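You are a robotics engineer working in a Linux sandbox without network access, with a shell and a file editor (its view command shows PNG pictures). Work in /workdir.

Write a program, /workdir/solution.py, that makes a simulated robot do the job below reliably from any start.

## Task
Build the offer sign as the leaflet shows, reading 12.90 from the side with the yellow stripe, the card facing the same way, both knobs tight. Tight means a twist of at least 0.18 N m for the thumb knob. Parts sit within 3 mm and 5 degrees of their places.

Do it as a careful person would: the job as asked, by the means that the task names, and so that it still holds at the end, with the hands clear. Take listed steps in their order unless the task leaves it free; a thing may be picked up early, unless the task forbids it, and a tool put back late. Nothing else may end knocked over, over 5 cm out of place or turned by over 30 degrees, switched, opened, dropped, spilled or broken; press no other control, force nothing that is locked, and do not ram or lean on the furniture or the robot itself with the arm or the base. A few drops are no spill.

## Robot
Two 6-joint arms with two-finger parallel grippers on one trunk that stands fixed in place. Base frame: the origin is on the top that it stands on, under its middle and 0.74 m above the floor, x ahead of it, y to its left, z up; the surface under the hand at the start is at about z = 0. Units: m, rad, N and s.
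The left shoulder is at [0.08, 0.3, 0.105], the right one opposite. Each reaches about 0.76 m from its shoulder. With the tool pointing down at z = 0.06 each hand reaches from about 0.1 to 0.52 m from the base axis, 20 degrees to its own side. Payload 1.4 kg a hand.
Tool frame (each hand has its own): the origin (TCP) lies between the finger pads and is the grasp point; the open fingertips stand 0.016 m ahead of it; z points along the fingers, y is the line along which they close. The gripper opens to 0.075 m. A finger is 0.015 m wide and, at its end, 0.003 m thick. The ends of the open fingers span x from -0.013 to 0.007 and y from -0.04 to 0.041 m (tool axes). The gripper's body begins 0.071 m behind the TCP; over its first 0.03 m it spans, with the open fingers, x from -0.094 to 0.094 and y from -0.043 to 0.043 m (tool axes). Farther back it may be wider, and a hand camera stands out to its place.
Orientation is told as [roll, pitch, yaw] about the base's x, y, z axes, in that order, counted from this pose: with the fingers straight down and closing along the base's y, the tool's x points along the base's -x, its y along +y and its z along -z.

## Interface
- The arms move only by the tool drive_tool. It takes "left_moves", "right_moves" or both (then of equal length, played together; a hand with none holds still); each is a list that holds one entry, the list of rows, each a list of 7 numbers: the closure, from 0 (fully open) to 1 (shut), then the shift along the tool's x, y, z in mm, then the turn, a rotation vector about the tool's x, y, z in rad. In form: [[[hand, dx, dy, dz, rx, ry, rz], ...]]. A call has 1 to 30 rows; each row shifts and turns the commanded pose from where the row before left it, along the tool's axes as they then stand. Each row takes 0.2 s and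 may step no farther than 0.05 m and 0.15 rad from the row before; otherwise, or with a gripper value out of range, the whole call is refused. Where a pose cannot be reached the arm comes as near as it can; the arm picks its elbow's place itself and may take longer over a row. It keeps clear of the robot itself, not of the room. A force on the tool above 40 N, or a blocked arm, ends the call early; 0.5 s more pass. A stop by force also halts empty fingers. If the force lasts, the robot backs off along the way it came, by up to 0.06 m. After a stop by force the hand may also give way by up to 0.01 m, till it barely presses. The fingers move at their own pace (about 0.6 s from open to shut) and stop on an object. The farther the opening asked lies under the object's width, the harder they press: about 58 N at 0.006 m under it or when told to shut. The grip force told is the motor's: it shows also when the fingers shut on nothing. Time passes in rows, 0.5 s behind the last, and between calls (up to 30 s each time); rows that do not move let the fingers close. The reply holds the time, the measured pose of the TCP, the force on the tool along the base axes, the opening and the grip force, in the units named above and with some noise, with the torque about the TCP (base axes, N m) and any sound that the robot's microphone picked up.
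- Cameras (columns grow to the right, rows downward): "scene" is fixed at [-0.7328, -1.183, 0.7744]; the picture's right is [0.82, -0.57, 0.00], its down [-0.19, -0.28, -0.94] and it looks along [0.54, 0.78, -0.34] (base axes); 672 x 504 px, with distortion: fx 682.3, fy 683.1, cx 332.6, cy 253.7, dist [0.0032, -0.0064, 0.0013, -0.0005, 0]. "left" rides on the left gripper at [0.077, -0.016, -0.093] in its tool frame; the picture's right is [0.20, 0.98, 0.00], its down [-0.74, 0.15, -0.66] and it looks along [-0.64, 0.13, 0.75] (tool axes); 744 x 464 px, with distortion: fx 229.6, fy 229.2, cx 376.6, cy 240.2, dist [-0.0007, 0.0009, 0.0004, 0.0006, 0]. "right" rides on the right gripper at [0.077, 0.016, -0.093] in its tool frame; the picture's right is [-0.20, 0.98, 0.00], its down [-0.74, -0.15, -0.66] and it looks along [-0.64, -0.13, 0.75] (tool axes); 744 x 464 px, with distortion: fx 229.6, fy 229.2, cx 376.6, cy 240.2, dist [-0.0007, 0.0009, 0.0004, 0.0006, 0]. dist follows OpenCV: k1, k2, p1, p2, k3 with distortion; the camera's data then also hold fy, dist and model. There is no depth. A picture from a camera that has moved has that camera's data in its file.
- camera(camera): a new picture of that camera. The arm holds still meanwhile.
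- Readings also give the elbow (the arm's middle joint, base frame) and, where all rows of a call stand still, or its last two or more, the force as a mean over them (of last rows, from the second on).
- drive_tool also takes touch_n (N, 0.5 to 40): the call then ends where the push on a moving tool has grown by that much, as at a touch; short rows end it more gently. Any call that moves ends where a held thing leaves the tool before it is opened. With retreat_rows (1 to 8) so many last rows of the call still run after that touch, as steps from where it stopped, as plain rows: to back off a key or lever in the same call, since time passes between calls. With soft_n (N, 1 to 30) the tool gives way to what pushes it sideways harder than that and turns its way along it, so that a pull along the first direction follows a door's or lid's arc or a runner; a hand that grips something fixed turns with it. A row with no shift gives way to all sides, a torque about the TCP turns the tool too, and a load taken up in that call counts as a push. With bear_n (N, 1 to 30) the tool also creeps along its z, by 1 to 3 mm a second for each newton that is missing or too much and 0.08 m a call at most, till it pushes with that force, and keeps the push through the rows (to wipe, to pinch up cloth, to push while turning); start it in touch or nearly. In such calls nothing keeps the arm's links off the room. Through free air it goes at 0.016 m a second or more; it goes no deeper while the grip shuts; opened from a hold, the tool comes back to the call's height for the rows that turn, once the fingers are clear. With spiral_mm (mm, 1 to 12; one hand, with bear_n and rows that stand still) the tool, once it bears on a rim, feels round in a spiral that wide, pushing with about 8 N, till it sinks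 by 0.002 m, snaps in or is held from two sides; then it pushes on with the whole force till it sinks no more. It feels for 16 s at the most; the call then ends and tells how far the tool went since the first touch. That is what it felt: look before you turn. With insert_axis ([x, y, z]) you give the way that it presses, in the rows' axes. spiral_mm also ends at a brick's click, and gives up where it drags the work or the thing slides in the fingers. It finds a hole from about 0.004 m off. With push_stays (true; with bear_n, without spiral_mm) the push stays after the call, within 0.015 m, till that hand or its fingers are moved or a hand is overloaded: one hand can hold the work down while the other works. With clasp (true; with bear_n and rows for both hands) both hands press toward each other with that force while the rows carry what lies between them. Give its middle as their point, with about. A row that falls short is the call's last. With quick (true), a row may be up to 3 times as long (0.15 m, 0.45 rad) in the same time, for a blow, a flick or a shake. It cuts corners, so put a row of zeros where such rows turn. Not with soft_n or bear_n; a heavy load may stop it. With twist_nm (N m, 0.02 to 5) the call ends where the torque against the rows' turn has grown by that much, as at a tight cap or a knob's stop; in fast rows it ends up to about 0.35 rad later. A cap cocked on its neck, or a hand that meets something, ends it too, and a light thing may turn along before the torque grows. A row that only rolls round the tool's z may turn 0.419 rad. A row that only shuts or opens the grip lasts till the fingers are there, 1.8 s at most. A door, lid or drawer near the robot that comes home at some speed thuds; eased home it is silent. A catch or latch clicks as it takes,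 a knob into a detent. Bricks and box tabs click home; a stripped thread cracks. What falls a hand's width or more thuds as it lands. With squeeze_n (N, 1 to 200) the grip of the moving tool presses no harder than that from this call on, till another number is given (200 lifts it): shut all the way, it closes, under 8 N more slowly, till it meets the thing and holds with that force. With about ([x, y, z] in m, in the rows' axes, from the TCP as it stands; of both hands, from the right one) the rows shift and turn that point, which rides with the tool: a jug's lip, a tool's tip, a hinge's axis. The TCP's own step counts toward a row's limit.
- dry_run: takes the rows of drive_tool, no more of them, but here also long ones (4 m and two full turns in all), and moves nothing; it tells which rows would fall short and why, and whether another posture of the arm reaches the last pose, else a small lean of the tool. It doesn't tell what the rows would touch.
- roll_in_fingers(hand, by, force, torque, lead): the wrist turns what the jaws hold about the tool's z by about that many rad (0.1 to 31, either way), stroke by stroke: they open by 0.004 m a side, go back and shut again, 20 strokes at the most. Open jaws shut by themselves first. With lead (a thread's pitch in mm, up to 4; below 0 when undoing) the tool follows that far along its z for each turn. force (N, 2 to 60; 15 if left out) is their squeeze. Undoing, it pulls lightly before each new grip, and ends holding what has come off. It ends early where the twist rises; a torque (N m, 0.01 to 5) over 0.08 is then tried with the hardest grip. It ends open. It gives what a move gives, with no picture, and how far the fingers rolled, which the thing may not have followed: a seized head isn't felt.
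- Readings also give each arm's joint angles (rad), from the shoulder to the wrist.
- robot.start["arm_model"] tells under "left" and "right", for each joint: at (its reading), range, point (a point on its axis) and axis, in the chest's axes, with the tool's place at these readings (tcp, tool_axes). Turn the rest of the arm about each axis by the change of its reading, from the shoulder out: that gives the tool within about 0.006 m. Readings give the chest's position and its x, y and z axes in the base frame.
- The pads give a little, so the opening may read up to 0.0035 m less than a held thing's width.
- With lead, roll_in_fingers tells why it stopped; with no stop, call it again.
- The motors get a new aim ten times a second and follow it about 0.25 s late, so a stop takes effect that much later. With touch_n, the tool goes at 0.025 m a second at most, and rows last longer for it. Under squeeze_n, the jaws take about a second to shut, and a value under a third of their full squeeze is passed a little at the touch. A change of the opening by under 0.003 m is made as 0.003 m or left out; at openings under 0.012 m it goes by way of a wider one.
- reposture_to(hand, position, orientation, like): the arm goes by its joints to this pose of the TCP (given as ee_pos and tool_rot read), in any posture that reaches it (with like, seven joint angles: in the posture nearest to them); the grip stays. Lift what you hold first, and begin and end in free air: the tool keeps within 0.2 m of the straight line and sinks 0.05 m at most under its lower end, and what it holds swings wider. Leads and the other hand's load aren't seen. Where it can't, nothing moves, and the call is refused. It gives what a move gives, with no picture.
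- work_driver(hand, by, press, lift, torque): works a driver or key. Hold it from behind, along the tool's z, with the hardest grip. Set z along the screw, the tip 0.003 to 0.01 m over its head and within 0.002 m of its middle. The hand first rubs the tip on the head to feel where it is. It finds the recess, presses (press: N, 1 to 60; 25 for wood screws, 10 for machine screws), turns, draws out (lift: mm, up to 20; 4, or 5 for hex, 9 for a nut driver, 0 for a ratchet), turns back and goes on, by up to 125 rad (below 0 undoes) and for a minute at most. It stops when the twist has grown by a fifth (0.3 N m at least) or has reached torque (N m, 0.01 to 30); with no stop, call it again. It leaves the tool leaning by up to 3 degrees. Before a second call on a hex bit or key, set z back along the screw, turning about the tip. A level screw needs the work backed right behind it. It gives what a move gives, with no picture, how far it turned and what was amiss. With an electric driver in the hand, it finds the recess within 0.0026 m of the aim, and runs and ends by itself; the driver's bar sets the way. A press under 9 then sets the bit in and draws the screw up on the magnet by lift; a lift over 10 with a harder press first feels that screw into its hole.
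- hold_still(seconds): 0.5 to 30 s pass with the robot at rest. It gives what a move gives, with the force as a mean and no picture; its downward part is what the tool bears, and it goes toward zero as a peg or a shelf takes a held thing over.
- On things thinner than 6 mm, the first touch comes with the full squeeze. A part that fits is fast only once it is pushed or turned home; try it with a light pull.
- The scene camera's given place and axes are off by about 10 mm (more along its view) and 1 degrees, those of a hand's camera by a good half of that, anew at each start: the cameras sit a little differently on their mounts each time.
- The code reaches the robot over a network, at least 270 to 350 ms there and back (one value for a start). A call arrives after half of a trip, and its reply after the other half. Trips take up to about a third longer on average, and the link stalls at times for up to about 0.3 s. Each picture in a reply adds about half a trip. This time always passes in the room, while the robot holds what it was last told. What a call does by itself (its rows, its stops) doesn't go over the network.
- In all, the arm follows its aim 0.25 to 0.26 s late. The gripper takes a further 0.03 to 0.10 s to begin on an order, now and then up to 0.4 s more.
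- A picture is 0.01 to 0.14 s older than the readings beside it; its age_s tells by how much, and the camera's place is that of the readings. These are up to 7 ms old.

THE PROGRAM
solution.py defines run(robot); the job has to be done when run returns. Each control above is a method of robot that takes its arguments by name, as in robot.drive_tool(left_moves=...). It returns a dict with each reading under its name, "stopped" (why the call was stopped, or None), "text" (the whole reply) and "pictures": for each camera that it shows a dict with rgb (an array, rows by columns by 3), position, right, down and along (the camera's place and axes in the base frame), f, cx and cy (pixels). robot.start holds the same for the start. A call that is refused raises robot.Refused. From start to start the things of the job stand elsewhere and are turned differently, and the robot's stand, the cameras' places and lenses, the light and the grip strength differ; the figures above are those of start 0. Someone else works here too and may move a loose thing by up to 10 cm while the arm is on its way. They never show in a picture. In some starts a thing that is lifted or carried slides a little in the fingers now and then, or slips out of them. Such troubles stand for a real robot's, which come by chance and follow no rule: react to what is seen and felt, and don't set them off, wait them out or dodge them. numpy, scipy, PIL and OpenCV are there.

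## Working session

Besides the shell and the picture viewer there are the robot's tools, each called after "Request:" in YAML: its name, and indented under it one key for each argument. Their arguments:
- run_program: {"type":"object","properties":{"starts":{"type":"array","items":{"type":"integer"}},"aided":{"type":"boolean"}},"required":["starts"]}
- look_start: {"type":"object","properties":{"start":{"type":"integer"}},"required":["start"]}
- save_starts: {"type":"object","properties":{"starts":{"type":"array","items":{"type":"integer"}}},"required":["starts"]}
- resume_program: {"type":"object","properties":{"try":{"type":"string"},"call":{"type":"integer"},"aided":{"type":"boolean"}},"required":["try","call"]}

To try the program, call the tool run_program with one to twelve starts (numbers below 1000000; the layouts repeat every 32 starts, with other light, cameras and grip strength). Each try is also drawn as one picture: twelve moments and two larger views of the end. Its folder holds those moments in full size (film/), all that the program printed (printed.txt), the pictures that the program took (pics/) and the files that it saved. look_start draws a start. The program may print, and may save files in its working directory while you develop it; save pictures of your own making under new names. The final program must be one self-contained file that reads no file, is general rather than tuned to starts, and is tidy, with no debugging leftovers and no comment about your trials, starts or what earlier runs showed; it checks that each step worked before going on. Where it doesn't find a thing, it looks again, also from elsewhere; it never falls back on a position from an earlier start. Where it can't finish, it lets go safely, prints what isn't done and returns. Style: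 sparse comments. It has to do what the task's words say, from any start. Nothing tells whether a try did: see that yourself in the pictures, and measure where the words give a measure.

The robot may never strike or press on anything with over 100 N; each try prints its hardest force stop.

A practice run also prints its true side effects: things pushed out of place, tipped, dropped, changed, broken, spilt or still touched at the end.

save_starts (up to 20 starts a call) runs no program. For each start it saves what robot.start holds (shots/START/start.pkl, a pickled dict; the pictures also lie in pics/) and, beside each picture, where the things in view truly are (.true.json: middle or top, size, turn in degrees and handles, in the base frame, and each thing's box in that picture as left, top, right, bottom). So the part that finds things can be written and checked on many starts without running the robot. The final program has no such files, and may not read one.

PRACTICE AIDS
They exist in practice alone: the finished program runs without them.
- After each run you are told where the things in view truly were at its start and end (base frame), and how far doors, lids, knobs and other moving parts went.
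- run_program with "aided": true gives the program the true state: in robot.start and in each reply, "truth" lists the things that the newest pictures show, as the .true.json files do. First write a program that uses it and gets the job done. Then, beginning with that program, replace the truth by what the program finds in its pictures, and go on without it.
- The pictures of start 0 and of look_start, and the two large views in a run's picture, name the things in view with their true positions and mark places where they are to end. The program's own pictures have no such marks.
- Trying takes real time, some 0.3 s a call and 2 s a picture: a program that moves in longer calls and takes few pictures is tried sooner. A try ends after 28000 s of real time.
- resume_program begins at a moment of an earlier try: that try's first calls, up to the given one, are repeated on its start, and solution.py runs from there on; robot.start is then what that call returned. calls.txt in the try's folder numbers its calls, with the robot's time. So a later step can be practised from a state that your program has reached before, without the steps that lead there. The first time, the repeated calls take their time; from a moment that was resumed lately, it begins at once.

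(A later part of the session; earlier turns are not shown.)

```bash
cd /workdir && export OMP_NUM_THREADS=1 && cat >> dev/off.py <<'E'
import os
def pic_names(d):
    """call number -> picture name"""
    calls=[int(l.split()[0]) for l in open(f'/workdir/runs/{d}/calls.txt') if l.split() and l.split()[0].isdigit() and l.split()[-1]=='camera']
    pics=sorted([f[:-4] for f in os.listdir(f'/workdir/runs/{d}/pics') if f.endswith('png') and not f.startswith('000')],key=lambda f:int(f.split('_')[0]))
    return dict(zip(calls,pics[-len(calls):]))
def raw(d,call): 
    return cv2.imread(f'/workdir/runs/{d}/pics/{pic_names(d)[call]}.png')[::-1,::-1].copy()
E
cat > dev/x1.py <<'E'
from off import *
ims=[]
for d,cs in(('025_start10',[611,617,626]),('025_start17',[629,632,641]),('025_start1',[704,710,719])):
    N=pic_names(d);print([N.get(c) for c in cs])
    for c in cs:
        im=raw(d,c);ims.append(cv2.resize(im[130:300,280:450],None,fx=3,fy=3,interpolation=cv2.INTER_CUBIC))
sheet(ims,3)
E
python dev/x1.py
```

```text
['668_left', '674_left', '683_left']
['686_left', '689_left', '698_left']
['764_left', '770_left', '779_left']
```

View /workdir/view/a.png

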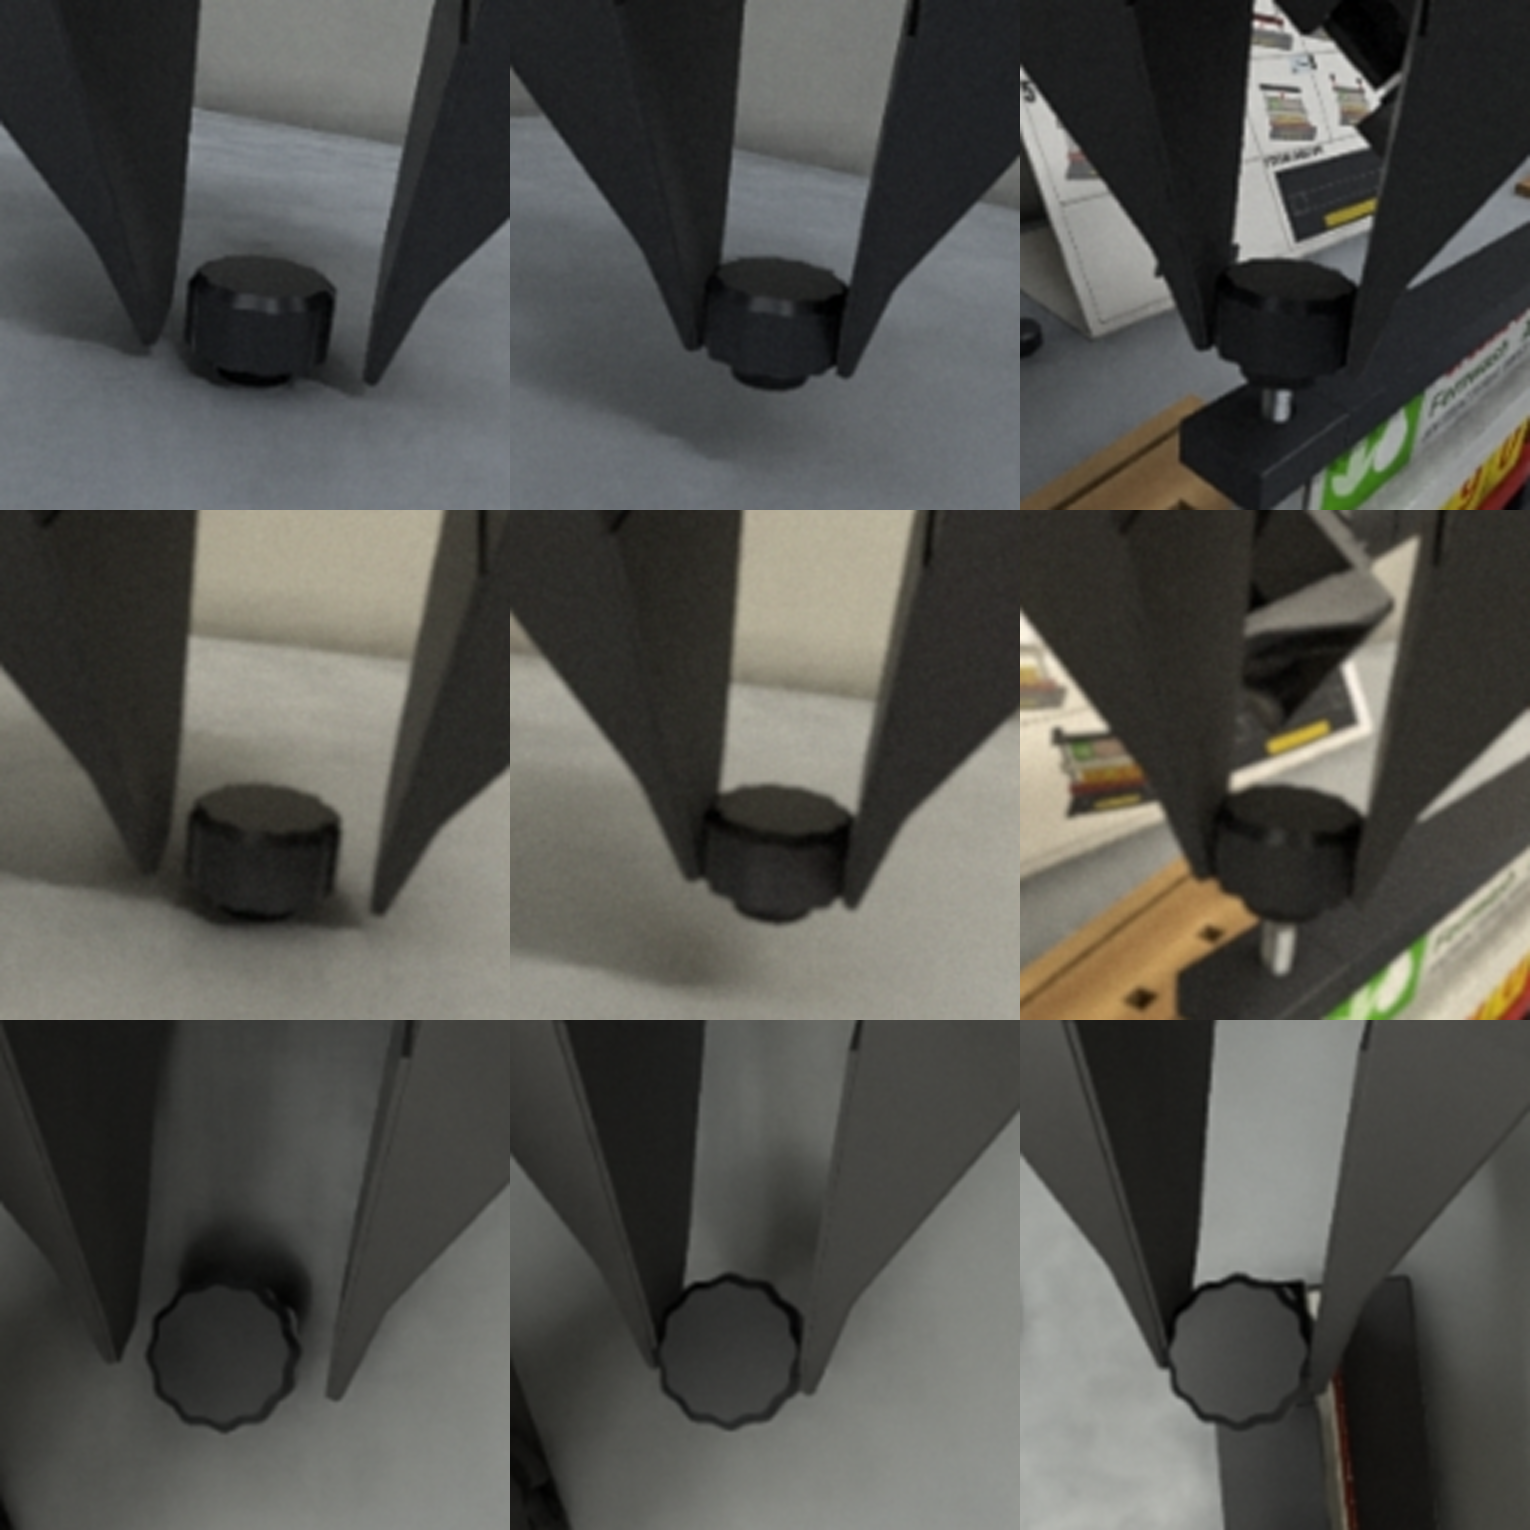

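```bash
cd /workdir && export OMP_NUM_THREADS=1 && cat > dev/x1.py <<'E'
from off import *
ims=[]
for d,c,P in(('025_start10',611,(-384,101)),('025_start17',629,(-394,140)),('025_start1',704,(-362,-96)),('025_start7',738,(-204,78)),('025_start4',833,(-211,93)),('025_start7',736,(-204,78))):
    j=restore(f'runs/{d}/s7.pkl');p=load_pic(j,d,pic_names(d)[c],0.04);k=min(j.knobs,key=lambda k:norm(pos(inv(j.base.T)@k.T)[:2]-np.array(P)*MM))
    j.take_in(p);print(r1(pos(inv(j.base.T)@k.T)),r1(apply(inv(k.T),pos(p.pose()))))
    ims.append(lines(p,[(KNOB,k.T)],7,pos(k.T),72))
sheet(ims,3)
E
python dev/x1.py
```

```text
[-385.2, 101.7, -8.3] [-116.5, 46.0, 52.4]
[-394.5, 140.5, -8.4] [72.0, -92.9, 56.2]
[-363.3, -96.6, -8.1] [1.3, 23.0, 133.1]
[-204.5, 78.0, -8.5] [-118.0, -21.0, 76.1]
[-211.6, 93.2, -8.2] [-111.7, 42.5, 72.4]
[-204.5, 78.0, -8.5] [-125.9, -21.5, 114.6]
```

View /workdir/view/a.png

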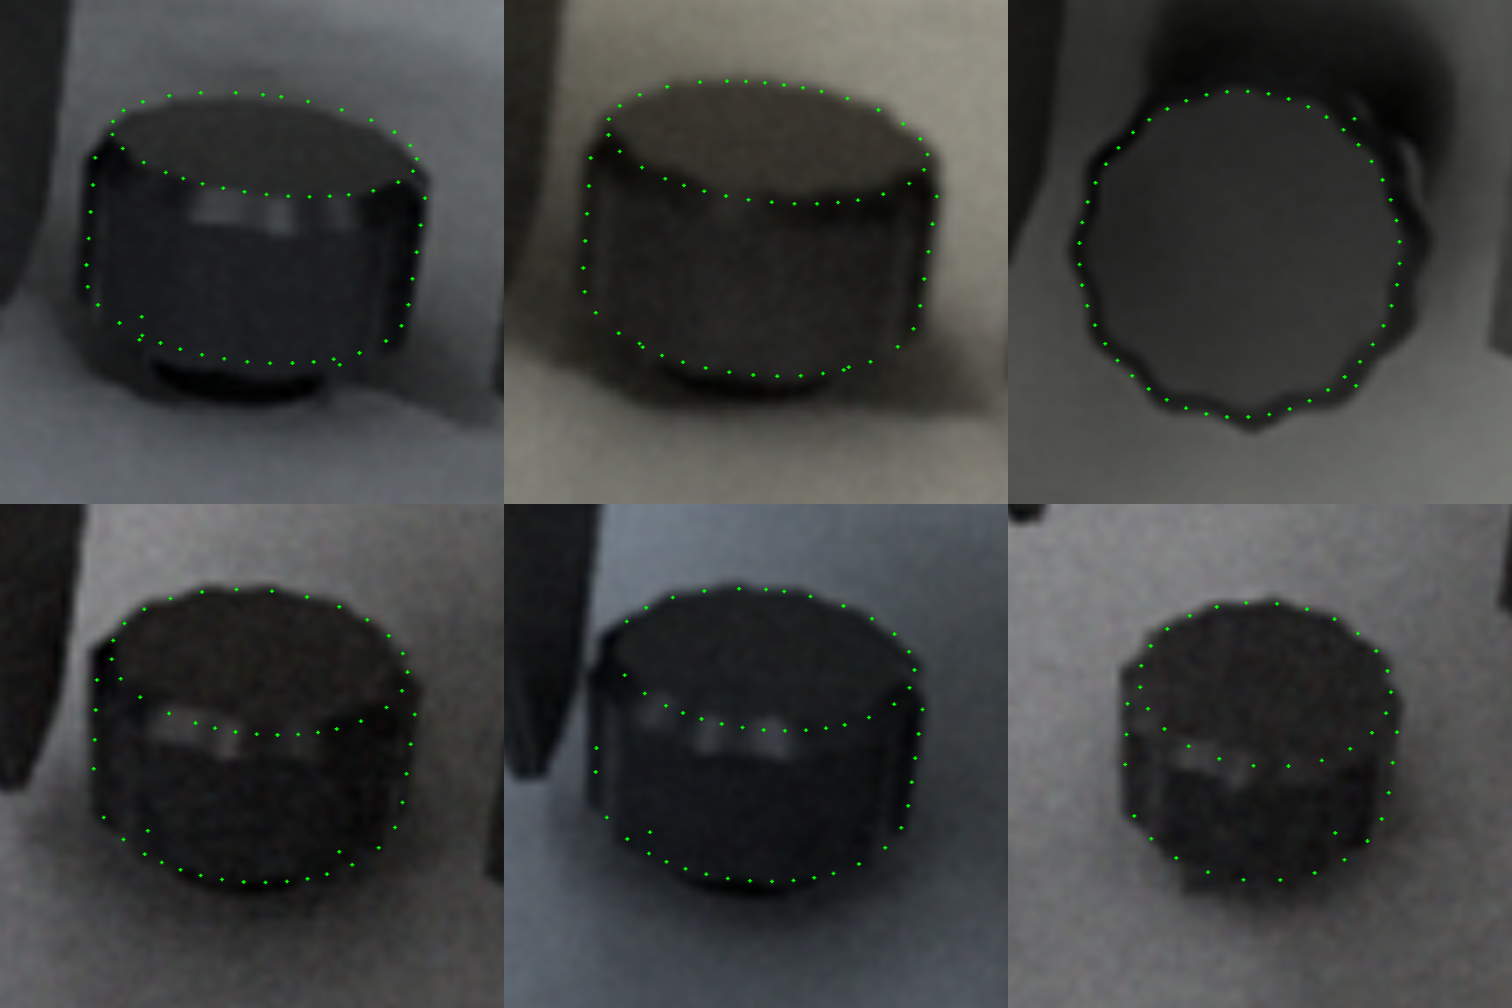

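```bash
cd /workdir && export OMP_NUM_THREADS=1 && cat > dev/x1.py <<'E'
from off import *
ims=[]
HEAD=Shape((28, 28, 20), DARK).box((23, 23, 13.5), (0, 0, 6.5), edges=False, solid=False).ring(12.5, 20, EZ).rod(13.8, 6.5, 18).ring(13.4, 6.5, -EZ)
for size, z in (((18, 18, 13), 6.5), ((25, 9, 13), 6.5), ((9, 25, 13), 6.5)):
    HEAD.box(size, (0, 0, z), edges=False, painted=False)
import copy
for d,c,c2,P in(('025_start10',611,617,(-384,101)),('025_start17',629,632,(-394,140)),('025_start7',738,744,(-204,78))):
    j=restore(f'runs/{d}/s7.pkl');p=load_pic(j,d,pic_names(d)[c],0.04);k=min(j.knobs,key=lambda k:norm(pos(inv(j.base.T)@k.T)[:2]-np.array(P)*MM))
    j.take_in(p);M=inv(p.tool())@k.T;M[1,3]=0
    p=load_pic(j,d,pic_names(d)[c2],0.0265);k.shape=HEAD;j.put(k,M,IN_HAND*[1,1,1,1,.3,1],p.arm,TIP);s=j.track(p,k);print(s,r1(between(M,k.T)))
    T=k.pose()
    for r,f in((8.7,0),(7,0)):
        S=copy.deepcopy(HEAD).rod(r,f,6.5).ring(r,f,-EZ)
        ims.append(lines(p,[(S,T)],7,pos(T),72))
sheet(ims[::2]+ims[1::2],3)
E
python dev/x1.py
```

```text
0.6875 [1.3, -0.1, -0.4, -1.3, 7.7, 0.9]
0.9411764705882353 [1.2, -0.1, -1.6, 0.2, 14.8, 0.2]
0.6551724137931034 [-0.5, 0.0, -1.8, 4.5, 8.3, -1.9]
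```

View /workdir/view/a.png

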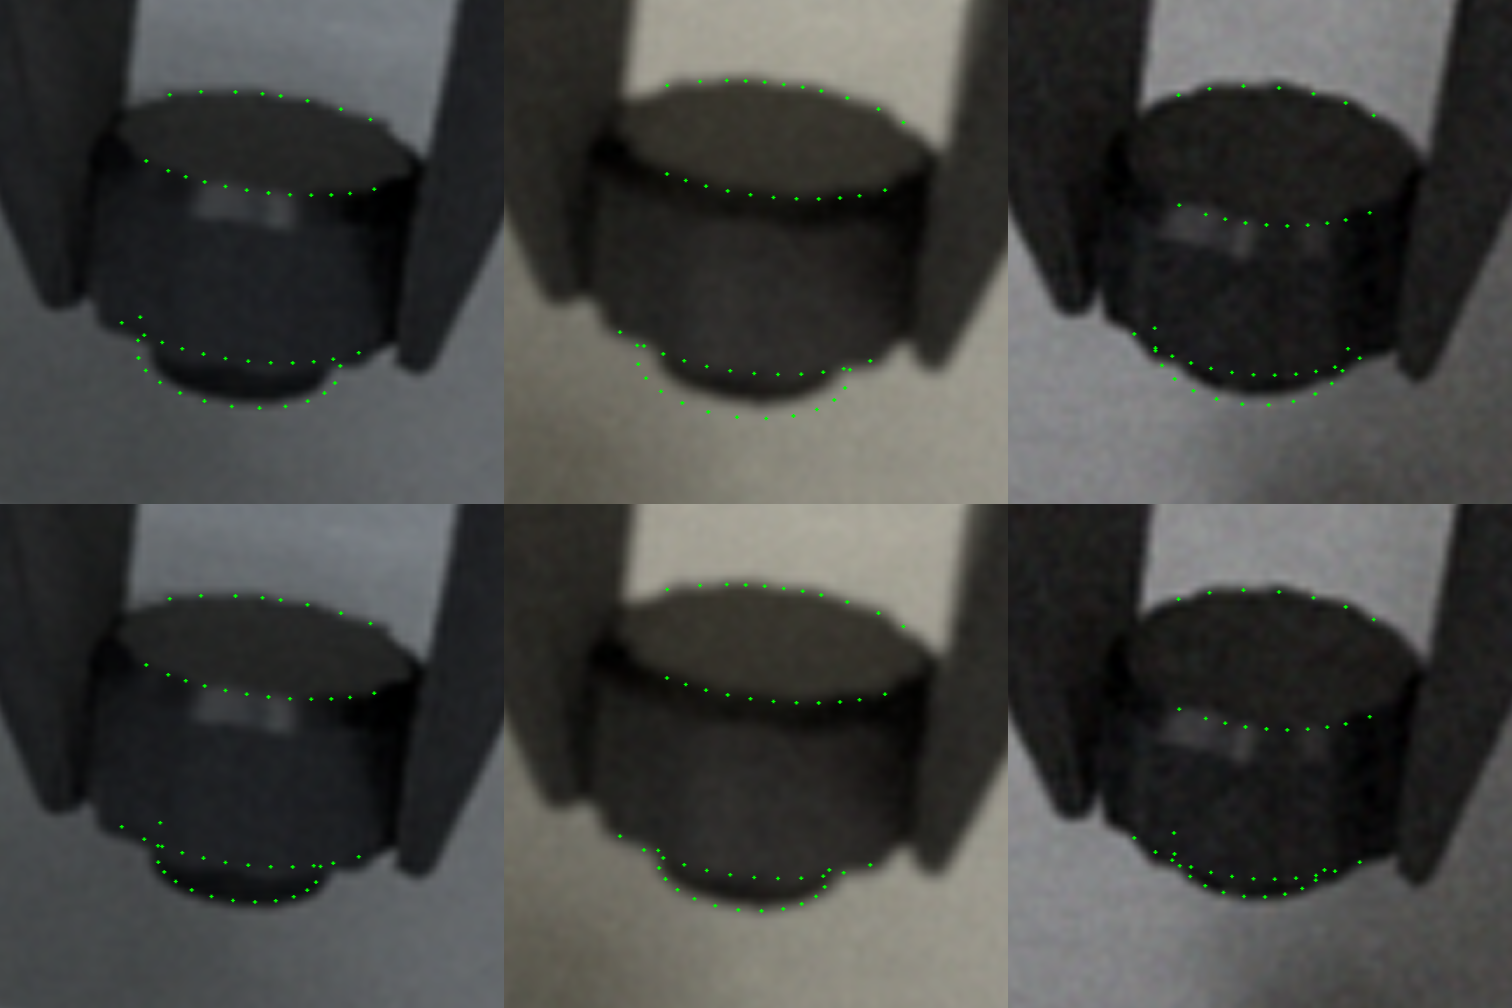

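```bash
cd /workdir && export OMP_NUM_THREADS=1 && cat > dev/x1.py <<'E'
from off import *
ims=[]
for d,c,P,E in(('025_start10',633,(-99.1,1,201.5),(5.9,5,-4.5)),('025_start17',656,(-101,-1.2,200.9),(6,4.8,-4.1)),('025_start6',1039,(-100.7,.2,201.5),(-2.5,3.8,-3.5))):
    j=restore(f'runs/{d}/s7.pkl');p=load_pic(j,d,pic_names(d)[c],0.075);j.take_in(p,[j.base,*j.rails,j.card,*j.tiles])
    T=j.base.T@frame(np.array(P)*MM-0.018*EZ);print(r1(apply(inv(T),pos(p.pose()))))
    ims.append(lines(p,[(KNOB,T)],5,pos(T),100));ims.append(draw(p,[(KNOB,T)])[:464,120:620]);ims[-1]=np.vstack([ims[-1],np.zeros((36,500,3),np.uint8)])
sheet(ims[::2]+ims[1::2],3)
E
python dev/x1.py
```

```text
[141.2, 20.2, 149.3]
[126.3, 82.1, 124.3]
[182.7, 115.4, -11.9]
```

View /workdir/view/a.png

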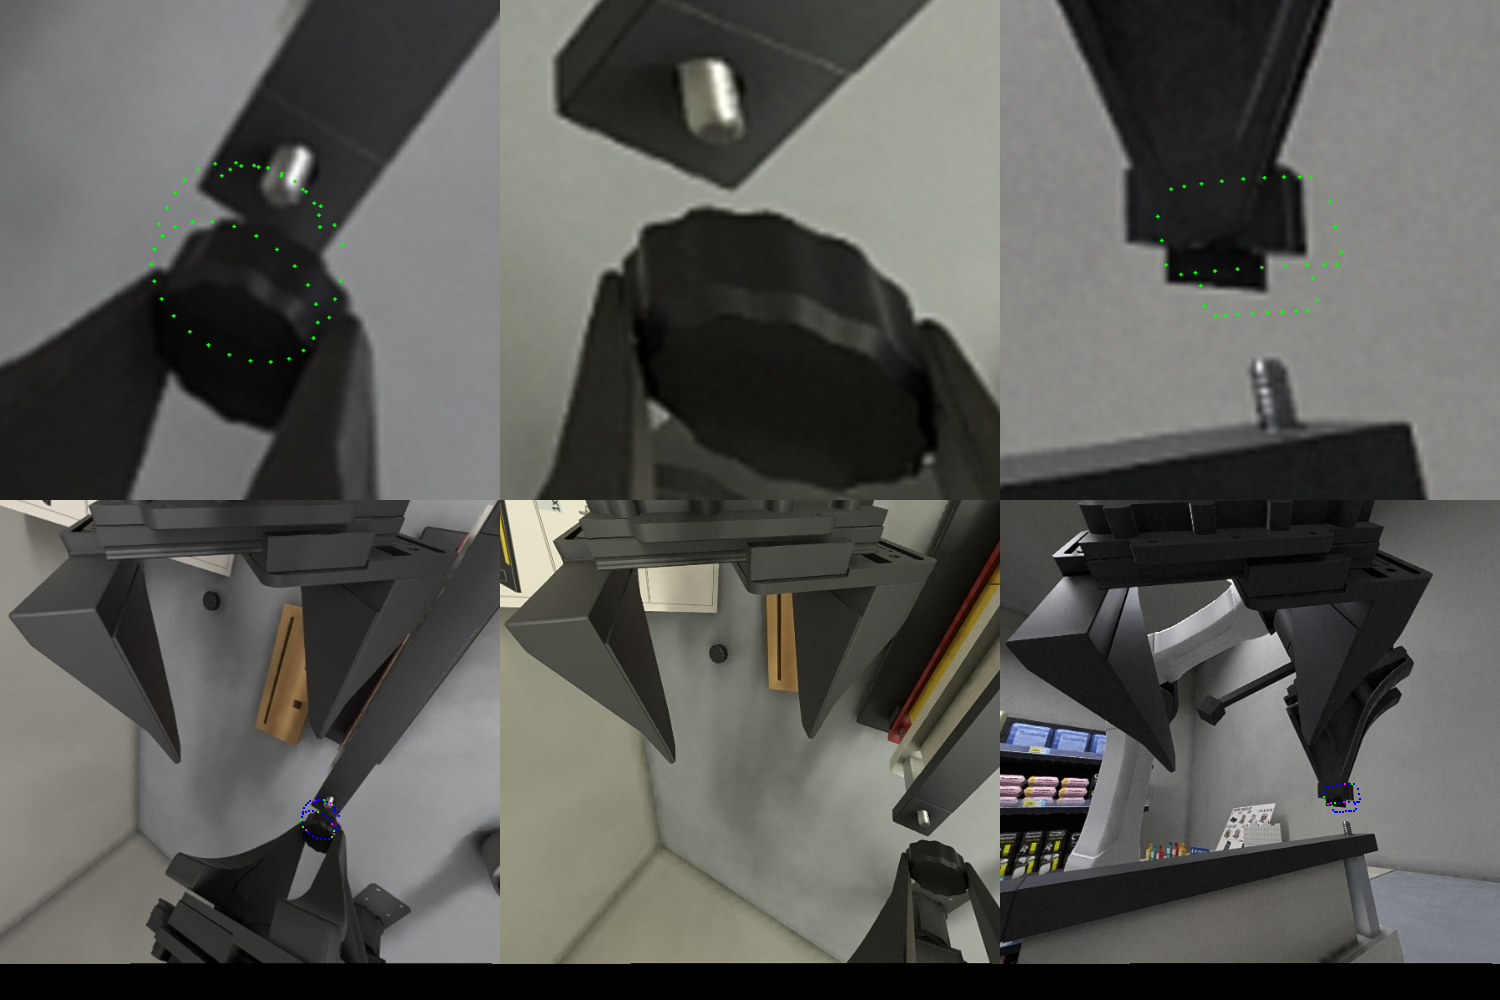

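```bash
cd /workdir && for s in 4 1 7; do echo "#### $s"; sed -n '/===== the knobs/,$p' runs/025_start$s/log.txt | cut -c1-140 | awk '/twist/{printf "%s ",$3;next}{print}' | tail -n +36 | head -48; done
```

```text
#### 4
0.04 0.01 0.0 0.02  992 turn 5.1 0.5571 knob bel [-97.4, 2.7, 186.5] tilt [-9.8, -4.2] yaw -150.4 err [2.6, 2.7, 1.5] 35.6 t0
-0.01 -0.02 0.02 0.03 1001 turn 5.5 0.5942 knob bel [-97.4, 2.7, 186.0] tilt [-9.6, -4.3] yaw -150.4 err [2.6, 2.7, 1.0] -13.4 t0
0.03 0.02 0.01 0.02 1010 turn 5.9 0.6029 knob bel [-97.4, 2.7, 185.8] tilt [-9.9, -4.3] yaw -150.4 err [2.6, 2.7, 1.8] 26.6 t0
-0.02 0.0 0.01 0.0 1020 turn 6.2 0.5714 knob bel [-97.4, 2.8, 185.7] tilt [-9.9, -4.3] yaw -150.4 err [2.6, 2.8, 1.7] 6.6 t0
0.12 0.16 0.21 0.22 0.24 0.24 0.31 0.34 1032 turned 0.5 knob bel [-97.4, 2.8, 185.7] tilt [-9.9, -4.3] yaw -150.4 err [2.6, 2.8, 1.7] 21.6 t0
1032 plan [0.1558 1.     1.     0.    ] knob bel [3.2, -136.6, 10.1] tilt [-9.1, -16.4] yaw -75.2 err [0.2, -0.6, 0.1] 36.8 t0
1036 check [0.625 0.625] knob bel [3.2, -136.7, 10.1] tilt [-9.6, -16.6] yaw -75.2 err [0.2, -0.7, 0.1] 36.8 t0
1038 check [0.8222 0.8222] knob bel [3.2, -136.7, 10.1] tilt [-10.1, -16.9] yaw -75.1 err [0.2, -0.7, 0.1] 36.9 t0
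1040 at 0.6607 knob bel [3.2, -136.6, 10.1] tilt [-10.1, -16.9] yaw -75.0 err [0.2, -0.6, 0.1] 37.0 t0
1043 gap 0.0268
1045 lifted 0.8182 knob bel [-2.0, -140.2, 36.9] tilt [115.1, 66.6] yaw -75.2 err [-7.0, -5.2, -3.1] 36.8 t0
1047 watch 2.9724
1052 both [0.7    0.8409] knob bel [100.4, 0.9, 222.8] tilt [22.6, 21.4] yaw 179.9 err [-2.6, 8.9, -5.2] 36.9 t8
1055 both [0.641  0.8864] knob bel [99.1, 1.2, 201.9] tilt [-4.2, -16.1] yaw -179.6 err [-2.9, 9.2, -5.1] 37.4 t7
1063 both [0.725  0.8409] knob bel [100.3, -0.2, 201.9] tilt [-9.1, -3.7] yaw -179.6 err [-2.7, 8.8, -5.1] 37.4 t8
1064 down 0.000 0.0011 knob bel [98.3, 0.7, 190.1] tilt [10.5, -11.4] yaw -179.9 err [-2.7, 7.7, -4.9] 38.1 t7
1068 both [0.225 0.32 ] knob bel [100.0, 0.0, 189.0] tilt [0.0, 0.0] yaw -180.0
1068 trouble: the knob is not where it was None knob bel [100.0, 0.0, 189.0] tilt [0.0, 0.0] yaw -180.0
1068 trouble: the knob is not where it was None knob bel [100.0, 0.0, 189.0] tilt [0.0, 0.0] yaw -180.0
1090 guess 0.3736
1103 guess 0.3268
1125 guess 0.3086
1157 guess 0.3286
Traceback (most recent call last):
  File "solution.py", line 2665, in drive_steps
    step();dump(job,'s%d.pkl'%k,None if k==0 else 3)
    ~~~~^^
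  File "solution.py", line 2504, in fit_pair
    self.install(thing, seats_at(self.base, x))
    ~~~~~~~~~~~~^^^^^^^^^^^^^^^^^^^^^^^^^^^^^^^
  File "solution.py", line 2451, in install
    raise Failure(f"the {thing.name} is nowhere to be seen")
<run_path>.Failure: the knob is nowhere to be seen

#### 1
 818 turn 2.2 0.6111 knob bel [-99.4, -1.7, 189.1] tilt [-6.7, 13.9] yaw 100.5 err [0.6, -1.7, 1.1] -7.5 t0
 824 turn 2.6 0.7222 knob bel [-99.2, -1.8, 188.8] tilt [-6.7, 14.8] yaw 100.5 err [0.8, -1.8, 1.8] 33.5 t0
 831 turn 2.9 0.6389 knob bel [-99.3, -1.8, 188.5] tilt [-6.7, 15.3] yaw 100.6 err [0.7, -1.8, 1.5] -15.4 t0
 838 turn 3.3 0.7083 knob bel [-98.8, -2.4, 188.2] tilt [-7.2, 16.0] yaw 100.6 err [1.2, -2.4, 1.2] 25.6 t0
 844 turn 3.7 0.6667 knob bel [-99.1, -2.2, 187.9] tilt [-7.2, 16.3] yaw 100.6 err [0.9, -2.2, 1.9] -23.4 t0
 849 turn 4.0 0.6479 knob bel [-99.3, -2.3, 187.6] tilt [-7.1, 16.7] yaw 100.6 err [0.7, -2.3, 1.6] 17.6 t0
0.05 0.04 0.06 0.01  860 turn 4.4 0.6389 knob bel [-99.2, -2.0, 187.0] tilt [-7.5, 16.9] yaw 100.7 err [0.8, -2.0, 1.0] -32.3 t0
0.02 0.05 0.04 0.05  870 turn 4.8 0.6111 knob bel [-99.3, -2.3, 186.8] tilt [-7.5, 17.3] yaw 100.7 err [0.7, -2.3, 1.8] 9.7 t0
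0.02 0.05 0.05 0.02  879 turn 5.1 0.6857 knob bel [-99.1, -2.4, 186.4] tilt [-7.5, 17.5] yaw 100.7 err [0.9, -2.4, 1.4] -38.3 t0
0.02 0.05 0.03 0.04  889 turn 5.5 0.6528 knob bel [-98.9, -2.6, 186.2] tilt [-7.3, 17.8] yaw 100.7 err [1.1, -2.6, 1.2] 1.7 t0
0.01 0.04 0.04 -0.01  900 turn 5.9 0.6667 knob bel [-99.2, -3.0, 185.9] tilt [-7.2, 17.9] yaw 100.7 err [0.8, -3.0, 1.9] 42.7 t0
0.02 -0.01 0.03 0.04  910 turn 6.2 0.6806 knob bel [-99.0, -3.0, 185.8] tilt [-7.3, 18.1] yaw 100.7 err [1.0, -3.0, 1.8] 21.7 t0
0.19 0.22 0.22 0.28 0.2 0.23 0.29 0.33  924 turned 0.5833 knob bel [-99.9, -2.8, 185.7] tilt [-7.2, 18.0] yaw 100.7 err [0.1, -2.8, 1.7] 32.7 t0
 924 plan [0.4679 1.     1.     0.    ] knob bel [-127.2, -167.8, 10.0] tilt [2.1, -7.0] yaw 165.7 err [-0.2, -0.8, -0.0] 44.7 t0
 928 check [0.561 0.561] knob bel [-127.2, -167.8, 10.0] tilt [3.0, -7.1] yaw 165.7 err [-0.2, -0.8, -0.0] 44.7 t0
 930 check [0.6078 0.6078] knob bel [-127.2, -167.9, 10.0] tilt [3.2, -6.6] yaw 165.9 err [-0.2, -0.9, -0.0] 44.9 t0
 932 at 0.7288 knob bel [-127.2, -167.9, 10.0] tilt [3.5, -6.0] yaw 166.3 err [-0.2, -0.9, 0.0] -44.7 t0
 935 gap 0.0269
 937 lifted 0.6 knob bel [-124.9, -170.3, 41.4] tilt [-10.8, 3.5] yaw 166.0 err [2.1, -2.3, -0.6] 45.0 t1
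 939 watch 2.9948
 943 both [0.4615 0.6042] knob bel [100.2, -3.0, 234.4] tilt [-14.7, 1.3] yaw -150.5 err [3.2, 1.0, -0.6] -44.5 t1
 946 both [0.5278 0.7778] knob bel [91.6, -4.4, 197.7] tilt [-116.3, -50.1] yaw -150.0 err [-4.4, -2.4, 3.7] -44.0 t1
 954 both [0.7429 0.641 ] knob bel [107.2, 1.9, 193.6] tilt [126.3, 60.7] yaw -149.9 err [1.2, -0.1, -0.4] -44.9 t8
 962 both [0.5278 0.8056] knob bel [93.3, -0.0, 203.7] tilt [-145.4, -56.8] yaw -149.2 err [-5.7, -3.0, 3.7] -44.2 t1
 962 trouble: out of the left arm's reach None knob bel [93.3, -0.0, 203.7] tilt [-145.4, -56.8] yaw -149.2 err [-5.7, -3.0, 3.7] -44.2 t1
 964 both [0.6552 0.7632] knob bel [94.2, 0.7, 203.3] tilt [-133.0, -64.0] yaw -149.3 err [-4.8, -2.3, 3.3] -44.3 t1
 969 over 0.6596 knob bel [-14.6, -93.4, 57.4] tilt [-6.5, 4.3] yaw 177.4 err [-5.6, 0.6, 4.4] -44.6 t9
 974 check [0.5714 0.5714] knob bel [-11.3, -94.4, 10.0] tilt [0.6, -0.5] yaw 177.6 err [-0.3, -0.4, -0.0] 44.6 t0
 974 plan [ 0.1321 -1.      1.      0.    ] knob bel [-11.3, -94.4, 10.0] tilt [0.6, -0.5] yaw 177.6 err [-0.3, -0.4, -0.0] 44.6 t0
 982 check [0.641 0.641] knob bel [-10.8, -94.2, 9.9] tilt [0.5, -0.7] yaw 177.4 err [0.2, -0.2, -0.1] 44.4 t0
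 984 check [0.5106 0.5106] knob bel [-10.8, -94.2, 9.9] tilt [0.5, -0.6] yaw 177.4 err [0.2, -0.2, -0.1] 44.4 t0
 986 at 0.5862 knob bel [-10.8, -94.1, 9.9] tilt [0.3, -1.1] yaw 178.0 err [0.2, -0.1, -0.1] -45.0 t0
 990 gap 0.0269
 992 lifted 0.6383 knob bel [-11.3, -92.6, 32.8] tilt [-41.9, 7.1] yaw 178.6 err [-2.3, 1.4, -1.2] -44.4 t1
 994 watch 2.5356
 998 both [0.75 0.75] knob bel [97.5, 2.9, 223.1] tilt [119.4, -131.1] yaw 150.4 err [-3.5, 4.9, -2.9] -44.6 t2
1001 both [0.4483 0.6875] knob bel [101.8, -0.6, 202.6] tilt [1.1, 3.9] yaw 149.6 err [-2.2, 4.4, -4.4] -44.4 t9
1009 both [0.3871 0.6875] knob bel [102.0, 0.9, 201.3] tilt [-7.6, -1.0] yaw 149.9 err [-3.0, 3.9, -3.7] 44.9 t8
1015 both [0.4194 0.6596] knob bel [99.8, -0.3, 201.2] tilt [-3.3, 2.6] yaw 150.0 err [-2.2, 3.7, -3.8] -45.0 t8
1016 down 0.000 0.0023 knob bel [99.5, 0.1, 191.3] tilt [9.4, -15.5] yaw 150.0 err [-2.5, 4.1, -3.7] 45.0 t7
1020 both [0.5111 0.2642] knob bel [100.0, 0.0, 189.0] tilt [0.0, 0.0] yaw 150.0
1020 stroke right [-4.6    -6.7    -0.4794] knob bel [100.0, 0.0, 189.0] tilt [0.0, 0.0] yaw 150.0
1026 check [0.2143] knob bel [100.0, 0.0, 189.0] tilt [0.0, 0.0] yaw -173.7
1028 check [0.1429] knob bel [100.0, 0.0, 189.0] tilt [0.0, 0.0] yaw -173.7
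1035 idle 0.045
1037 turn 0.0 0.2143 knob bel [100.0, 0.0, 189.0] tilt [0.0, 0.0] yaw -173.7
1041 trouble: the knob is not where it was None knob bel [100.0, 0.0, 189.0] tilt [0.0, 0.0] yaw -173.7
1061 guess 0.2525
#### 7
0.025 0.025 0.025 0.045  904 turn 5.9 0.75 knob bel [-97.6, 2.1, 185.5] tilt [-24.2, -15.4] yaw -150.2 err [2.4, 2.1, 1.5] -17.2 t0
0.045 0.055 0.025 0.075  913 turn 6.2 0.6716 knob bel [-97.8, 2.6, 185.2] tilt [-24.4, -15.3] yaw -150.2 err [2.2, 2.6, 1.2] -33.2 t0
0.175 0.195 0.175 0.305 0.285 0.305 0.345  924 turned 0.678 knob bel [-97.3, 2.1, 185.6] tilt [-24.5, -15.5] yaw -150.2 err [2.7, 2.1, 1.6] -20.2 t0
 924 plan [0.3149 1.     1.     0.    ] knob bel [-195.9, 28.7, 9.6] tilt [-5.3, -2.1] yaw 14.3 err [0.1, -0.3, -0.4] 25.3 t0
 928 check [0.4878 0.4878] knob bel [-195.9, 28.7, 9.6] tilt [-5.3, -2.1] yaw 14.3 err [0.1, -0.3, -0.4] 25.3 t0
 930 check [0.5833 0.5833] knob bel [-195.9, 28.7, 9.6] tilt [-5.3, -2.2] yaw 14.3 err [0.1, -0.3, -0.4] 25.3 t0
 932 at 0.6842 knob bel [-195.9, 28.7, 9.6] tilt [-5.5, -1.5] yaw 14.4 err [0.1, -0.3, -0.4] 25.4 t0
 936 gap 0.0269
 938 lifted 0.6591 knob bel [-197.9, 33.1, 35.0] tilt [-3.5, 1.7] yaw 14.3 err [-1.9, 3.1, -1.0] 24.3 t0
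 940 watch 2.9662
 945 both [0.5854 0.8444] knob bel [97.2, 4.7, 229.8] tilt [16.5, -169.7] yaw 0.3 err [-0.8, 7.7, -1.2] 24.3 t2
 948 both [0.2245 0.9048] knob bel [99.9, 2.9, 197.1] tilt [-9.3, 10.7] yaw -0.2 err [-1.1, 6.9, -3.9] 24.8 t8
 953 both [0.65  0.907] knob bel [99.9, 0.9, 199.8] tilt [22.8, -5.8] yaw -0.2 err [-1.1, 8.9, -5.2] 24.8 t8
 960 both [0.2885 0.8293] knob bel [99.5, -0.5, 200.6] tilt [-0.4, -0.3] yaw 0.2 err [-1.5, 8.5, -5.4] 25.2 t8
 961 down 0.000 -0.0004 knob bel [102.2, -1.1, 188.6] tilt [2.8, -6.8] yaw -0.6 err [-0.8, 8.9, -4.4] 24.4 t8
 965 both [0.1852 0.2308] knob bel [100.0, -0.0, 189.0] tilt [0.0, 0.0] yaw 0.0
 965 trouble: the knob is not where it was None knob bel [100.0, -0.0, 189.0] tilt [0.0, 0.0] yaw 0.0
 965 trouble: the knob is not where it was None knob bel [100.0, -0.0, 189.0] tilt [0.0, 0.0] yaw 0.0
 985 guess 0.3744
 985 hit knob [0.1   0.367 0.01 ] 0.511
 985 found None knob bel [82.9, -144.4, 10.0] tilt [0.1, 0.0] yaw -49.6 err [0.9, 1.6, -4.0] 37.4 t90
 985 plan [2.5205 1.     1.     0.    ] knob bel [82.9, -144.4, 10.0] tilt [0.1, 0.0] yaw -49.6 err [0.9, 1.6, -4.0] 37.4 t90
 989 check [0.5769 0.5769] knob bel [83.6, -143.9, 10.0] tilt [0.2, 0.1] yaw -49.7 err [1.6, 2.1, -4.0] 37.3 t90
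 992 check [0.5 0.5] knob bel [83.6, -143.9, 10.0] tilt [0.2, 0.1] yaw -49.7 err [1.6, 2.1, -4.0] 37.3 t90
 995 at 0.6538 knob bel [83.5, -143.9, 10.0] tilt [0.1, -0.0] yaw -49.7 err [1.5, 2.1, -4.0] 37.3 t90
1002 gap 0.0
1004 trouble: the knob is not where it was None knob bel [83.5, -143.9, 10.0] tilt [0.1, -0.0] yaw -49.7 err [1.5, 2.1, -4.0] 37.3 t90
1027 guess 0.1798
1027 hit knob [0.099 0.367 0.01 ] 0.4861
1027 found None knob bel [82.7, -143.7, 9.9] tilt [0.1, 0.3] yaw 33.3 err [0.7, 2.3, -4.1] 30.3 t90
1027 plan None knob bel [82.7, -143.7, 9.9] tilt [0.1, 0.3] yaw 33.3 err [0.7, 2.3, -4.1] 30.3 t90
Traceback (most recent call last):
  File "solution.py", line 2665, in drive_steps
    step();dump(job,'s%d.pkl'%k,None if k==0 else 3)
    ~~~~^^
  File "solution.py", line 2504, in fit_pair
    self.install(thing, seats_at(self.base, x))
    ~~~~~~~~~~~~^^^^^^^^^^^^^^^^^^^^^^^^^^^^^^^
  File "solution.py", line 2471, in install
    raise OutOfReach(f"the {thing.name} is out of reach")
<run_path>.OutOfReach: the knob is out of reach
```

```bash
cd /workdir && for s in 4 6 7; do echo "#### $s"; sed -n '/===== drawing/,/===== the posts/p' runs/025_start$s/log.txt | cut -c1-170; done; grep -h ===== runs/025_start{4,14,15}/log.txt
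```

```text
#### 4
===== drawing far parts nearer call 112 cpu 45 clock 261.4
 112 plan None top rail bel [-310.6, 342.0, 6.0] tilt [0.5, 0.0] yaw -135.4 err [-1.6, 1.0, -0.0] -0.4 t0
 112 rake left [ 0.6991 -0.6372  0.11    0.    ] top rail bel [-310.6, 342.0, 6.0] tilt [0.5, 0.0] yaw -135.4 err [-1.6, 1.0, -0.0] -0.4 t0
 116 check [0.6604 0.6604] top rail bel [-311.1, 342.7, 6.0] tilt [0.3, -0.4] yaw -135.4 err [-2.1, 1.7, -0.0] -0.4 t0
 118 check [0.6341 0.6341] top rail bel [-311.1, 342.1, 6.0] tilt [0.4, -0.3] yaw -135.4 err [-2.1, 1.1, -0.0] -0.4 t0
 119 landed [82.9 -6.3 15. ] top rail bel [-311.1, 342.1, 6.0] tilt [0.4, -0.3] yaw -135.4 err [-2.1, 1.1, -0.0] -0.4 t0
 120 dragged [85.9 -4.5  7.2] top rail bel [-311.1, 342.1, 6.0] tilt [0.4, -0.3] yaw -135.4 err [-2.1, 1.1, -0.0] -0.4 t0
 122 dragged [ 78.8 101.5   7.4] top rail bel [-311.1, 342.1, 6.0] tilt [0.4, -0.3] yaw -135.4
 140 guess 0.0
 140 hit top rail [0.536 0.714 0.006] 0.8548
 140 found None top rail bel [-269.1, 295.6, 6.1] tilt [-0.3, -0.7] yaw 71.0 err [-1.1, 1.6, 0.1] 0.0 t0
 140 plan None top rail bel [-269.1, 295.6, 6.1] tilt [-0.3, -0.7] yaw 71.0 err [-1.1, 1.6, 0.1] 0.0 t0
 140 rake left [ 0.243 -0.887  0.11   0.   ] top rail bel [-269.1, 295.6, 6.1] tilt [-0.3, -0.7] yaw 71.0 err [-1.1, 1.6, 0.1] 0.0 t0
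 144 check [0.7925 0.9167 0.7925] top rail bel [-269.4, 295.3, 6.0] tilt [-0.3, -0.9] yaw 71.0 err [-1.4, 1.3, 0.0] -0.0 t0
 146 check [ 0.7931 -1.      0.7931] top rail bel [-267.9, 294.3, 6.0] tilt [-0.4, -1.0] yaw 70.5 err [0.1, 0.3, 0.0] -0.5 t0
 147 landed [-79.7   5.8   7. ] top rail bel [-267.9, 294.3, 6.0] tilt [-0.4, -1.0] yaw 70.5 err [1.1, -2.7, 0.0] 0.5 t0
 148 dragged [-81.2   6.    5. ] top rail bel [-267.9, 294.3, 6.0] tilt [-0.4, -1.0] yaw 70.5 err [1.1, -2.7, 0.0] 0.5 t0
 150 dragged [-149.7  -78.9    5.9] top rail bel [-267.9, 294.3, 6.0] tilt [-0.4, -1.0] yaw 70.5
 168 guess 0.1909
 168 hit top rail [0.456 0.68  0.006] 0.805
 168 found None top rail bel [-233.4, 211.5, 6.0] tilt [-0.1, -0.4] yaw 82.3 err [-0.4, 0.5, -0.0] 0.3 t0
===== the posts call 168 cpu 60 clock 429.8
#### 6
===== drawing far parts nearer call 118 cpu 51 clock 309.8
 118 plan None knob bel [-170.4, 387.4, 10.0] tilt [-0.3, 0.0] yaw 82.4 err [0.8, 1.3, -0.0] 7.4 t0
 118 rake left [ 2.8719 -0.6372  0.11    0.    ] knob bel [-170.4, 387.4, 10.0] tilt [-0.3, 0.0] yaw 82.4 err [0.8, 1.3, -0.0] 7.4 t0
 125 check [0.6316 0.6316] knob bel [-170.4, 387.5, 10.0] tilt [-0.4, 0.1] yaw 82.8 err [0.8, 1.4, -0.0] 7.8 t0
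 127 check [0.55 0.55] knob bel [-170.3, 387.2, 10.0] tilt [-0.5, 0.3] yaw 81.9 err [0.9, 1.1, 0.0] 6.9 t0
 128 landed [ 5.1  1.6 17.9] knob bel [-170.3, 387.2, 10.0] tilt [-0.5, 0.3] yaw 81.9 err [0.9, 1.1, 0.0] 6.9 t0
 129 dragged [ 2.9  0.5 11.1] knob bel [-170.3, 387.2, 10.0] tilt [-0.5, 0.3] yaw 81.9 err [0.9, 1.1, 0.0] 6.9 t0
 131 dragged [-104.8    9.8    5.6] knob bel [-170.3, 387.2, 10.0] tilt [-0.5, 0.3] yaw 81.9
 149 guess 0.0
 149 hit knob [0.627 0.068 0.01 ] 0.6195
 149 found None knob bel [-192.8, 294.7, 10.0] tilt [-0.2, -0.0] yaw -106.7 err [-0.5, 0.5, -2.0] 7.3 t43
===== the posts call 149 cpu 57 clock 393.7
#### 7
===== drawing far parts nearer call 128 cpu 49 clock 333.8
 128 plan None top rail bel [-191.1, 256.4, 5.9] tilt [1.0, 0.8] yaw -146.2 err [-1.1, 0.4, -0.1] -0.2 t0
 128 rake left [-0.2227 -0.9211  0.11    0.    ] top rail bel [-191.1, 256.4, 5.9] tilt [1.0, 0.8] yaw -146.2 err [-1.1, 0.4, -0.1] -0.2 t0
 132 check [0.7609 0.7609] top rail bel [-191.5, 256.6, 5.9] tilt [1.1, 0.8] yaw -146.2 err [-1.5, 0.6, -0.1] -0.2 t0
 134 check [0.6889 0.6889] top rail bel [-191.4, 256.7, 5.9] tilt [1.1, 0.9] yaw -146.2 err [-1.4, 0.7, -0.1] -0.2 t0
 135 landed [83.4 -6.9  8.1] top rail bel [-191.4, 256.7, 5.9] tilt [1.1, 0.9] yaw -146.2 err [-0.4, -0.3, -0.1] 0.8 t0
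 136 dragged [81.8 -6.1  6.3] top rail bel [-191.4, 256.7, 5.9] tilt [1.1, 0.9] yaw -146.2 err [-0.4, -0.3, -0.1] 0.8 t0
 138 dragged [ 62.1 101.5   7. ] top rail bel [-191.4, 256.7, 5.9] tilt [1.1, 0.9] yaw -146.2
 156 guess 0.2417
 156 hit top rail [0.453 0.594 0.006] 0.8635
 156 found None top rail bel [-145.0, 209.4, 6.0] tilt [0.2, 0.1] yaw 60.9 err [-1.0, 0.4, -0.0] -0.1 t0
===== the posts call 156 cpu 58 clock 406.4
===== finding the parts call 3 cpu 0 clock 2.7
===== drawing far parts nearer call 112 cpu 45 clock 261.4
===== the posts call 168 cpu 60 clock 429.8
===== the tile rail call 300 cpu 70 clock 685.8
===== the price call 357 cpu 75 clock 800.6
===== the card rail call 675 cpu 104 clock 1528.7
===== the card call 712 cpu 107 clock 1603.2
===== the top rail call 768 cpu 111 clock 1700.9
===== the knobs call 822 cpu 115 clock 1800.2
===== finding the parts call 3 cpu 0 clock 2.8
===== drawing far parts nearer call 129 cpu 52 clock 348.8
===== the posts call 129 cpu 53 clock 348.8
===== the tile rail call 191 cpu 60 clock 483.1
===== the price call 234 cpu 65 clock 580.0
===== finding the parts call 3 cpu 0 clock 2.7
===== drawing far parts nearer call 129 cpu 54 clock 330.7
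===== the posts call 129 cpu 55 clock 330.7
===== the tile rail call 219 cpu 62 clock 504.6
===== the price call 261 cpu 66 clock 604.6
===== the card rail call 835 cpu 122 clock 1759.1
===== the card call 885 cpu 127 clock 1853.8
```

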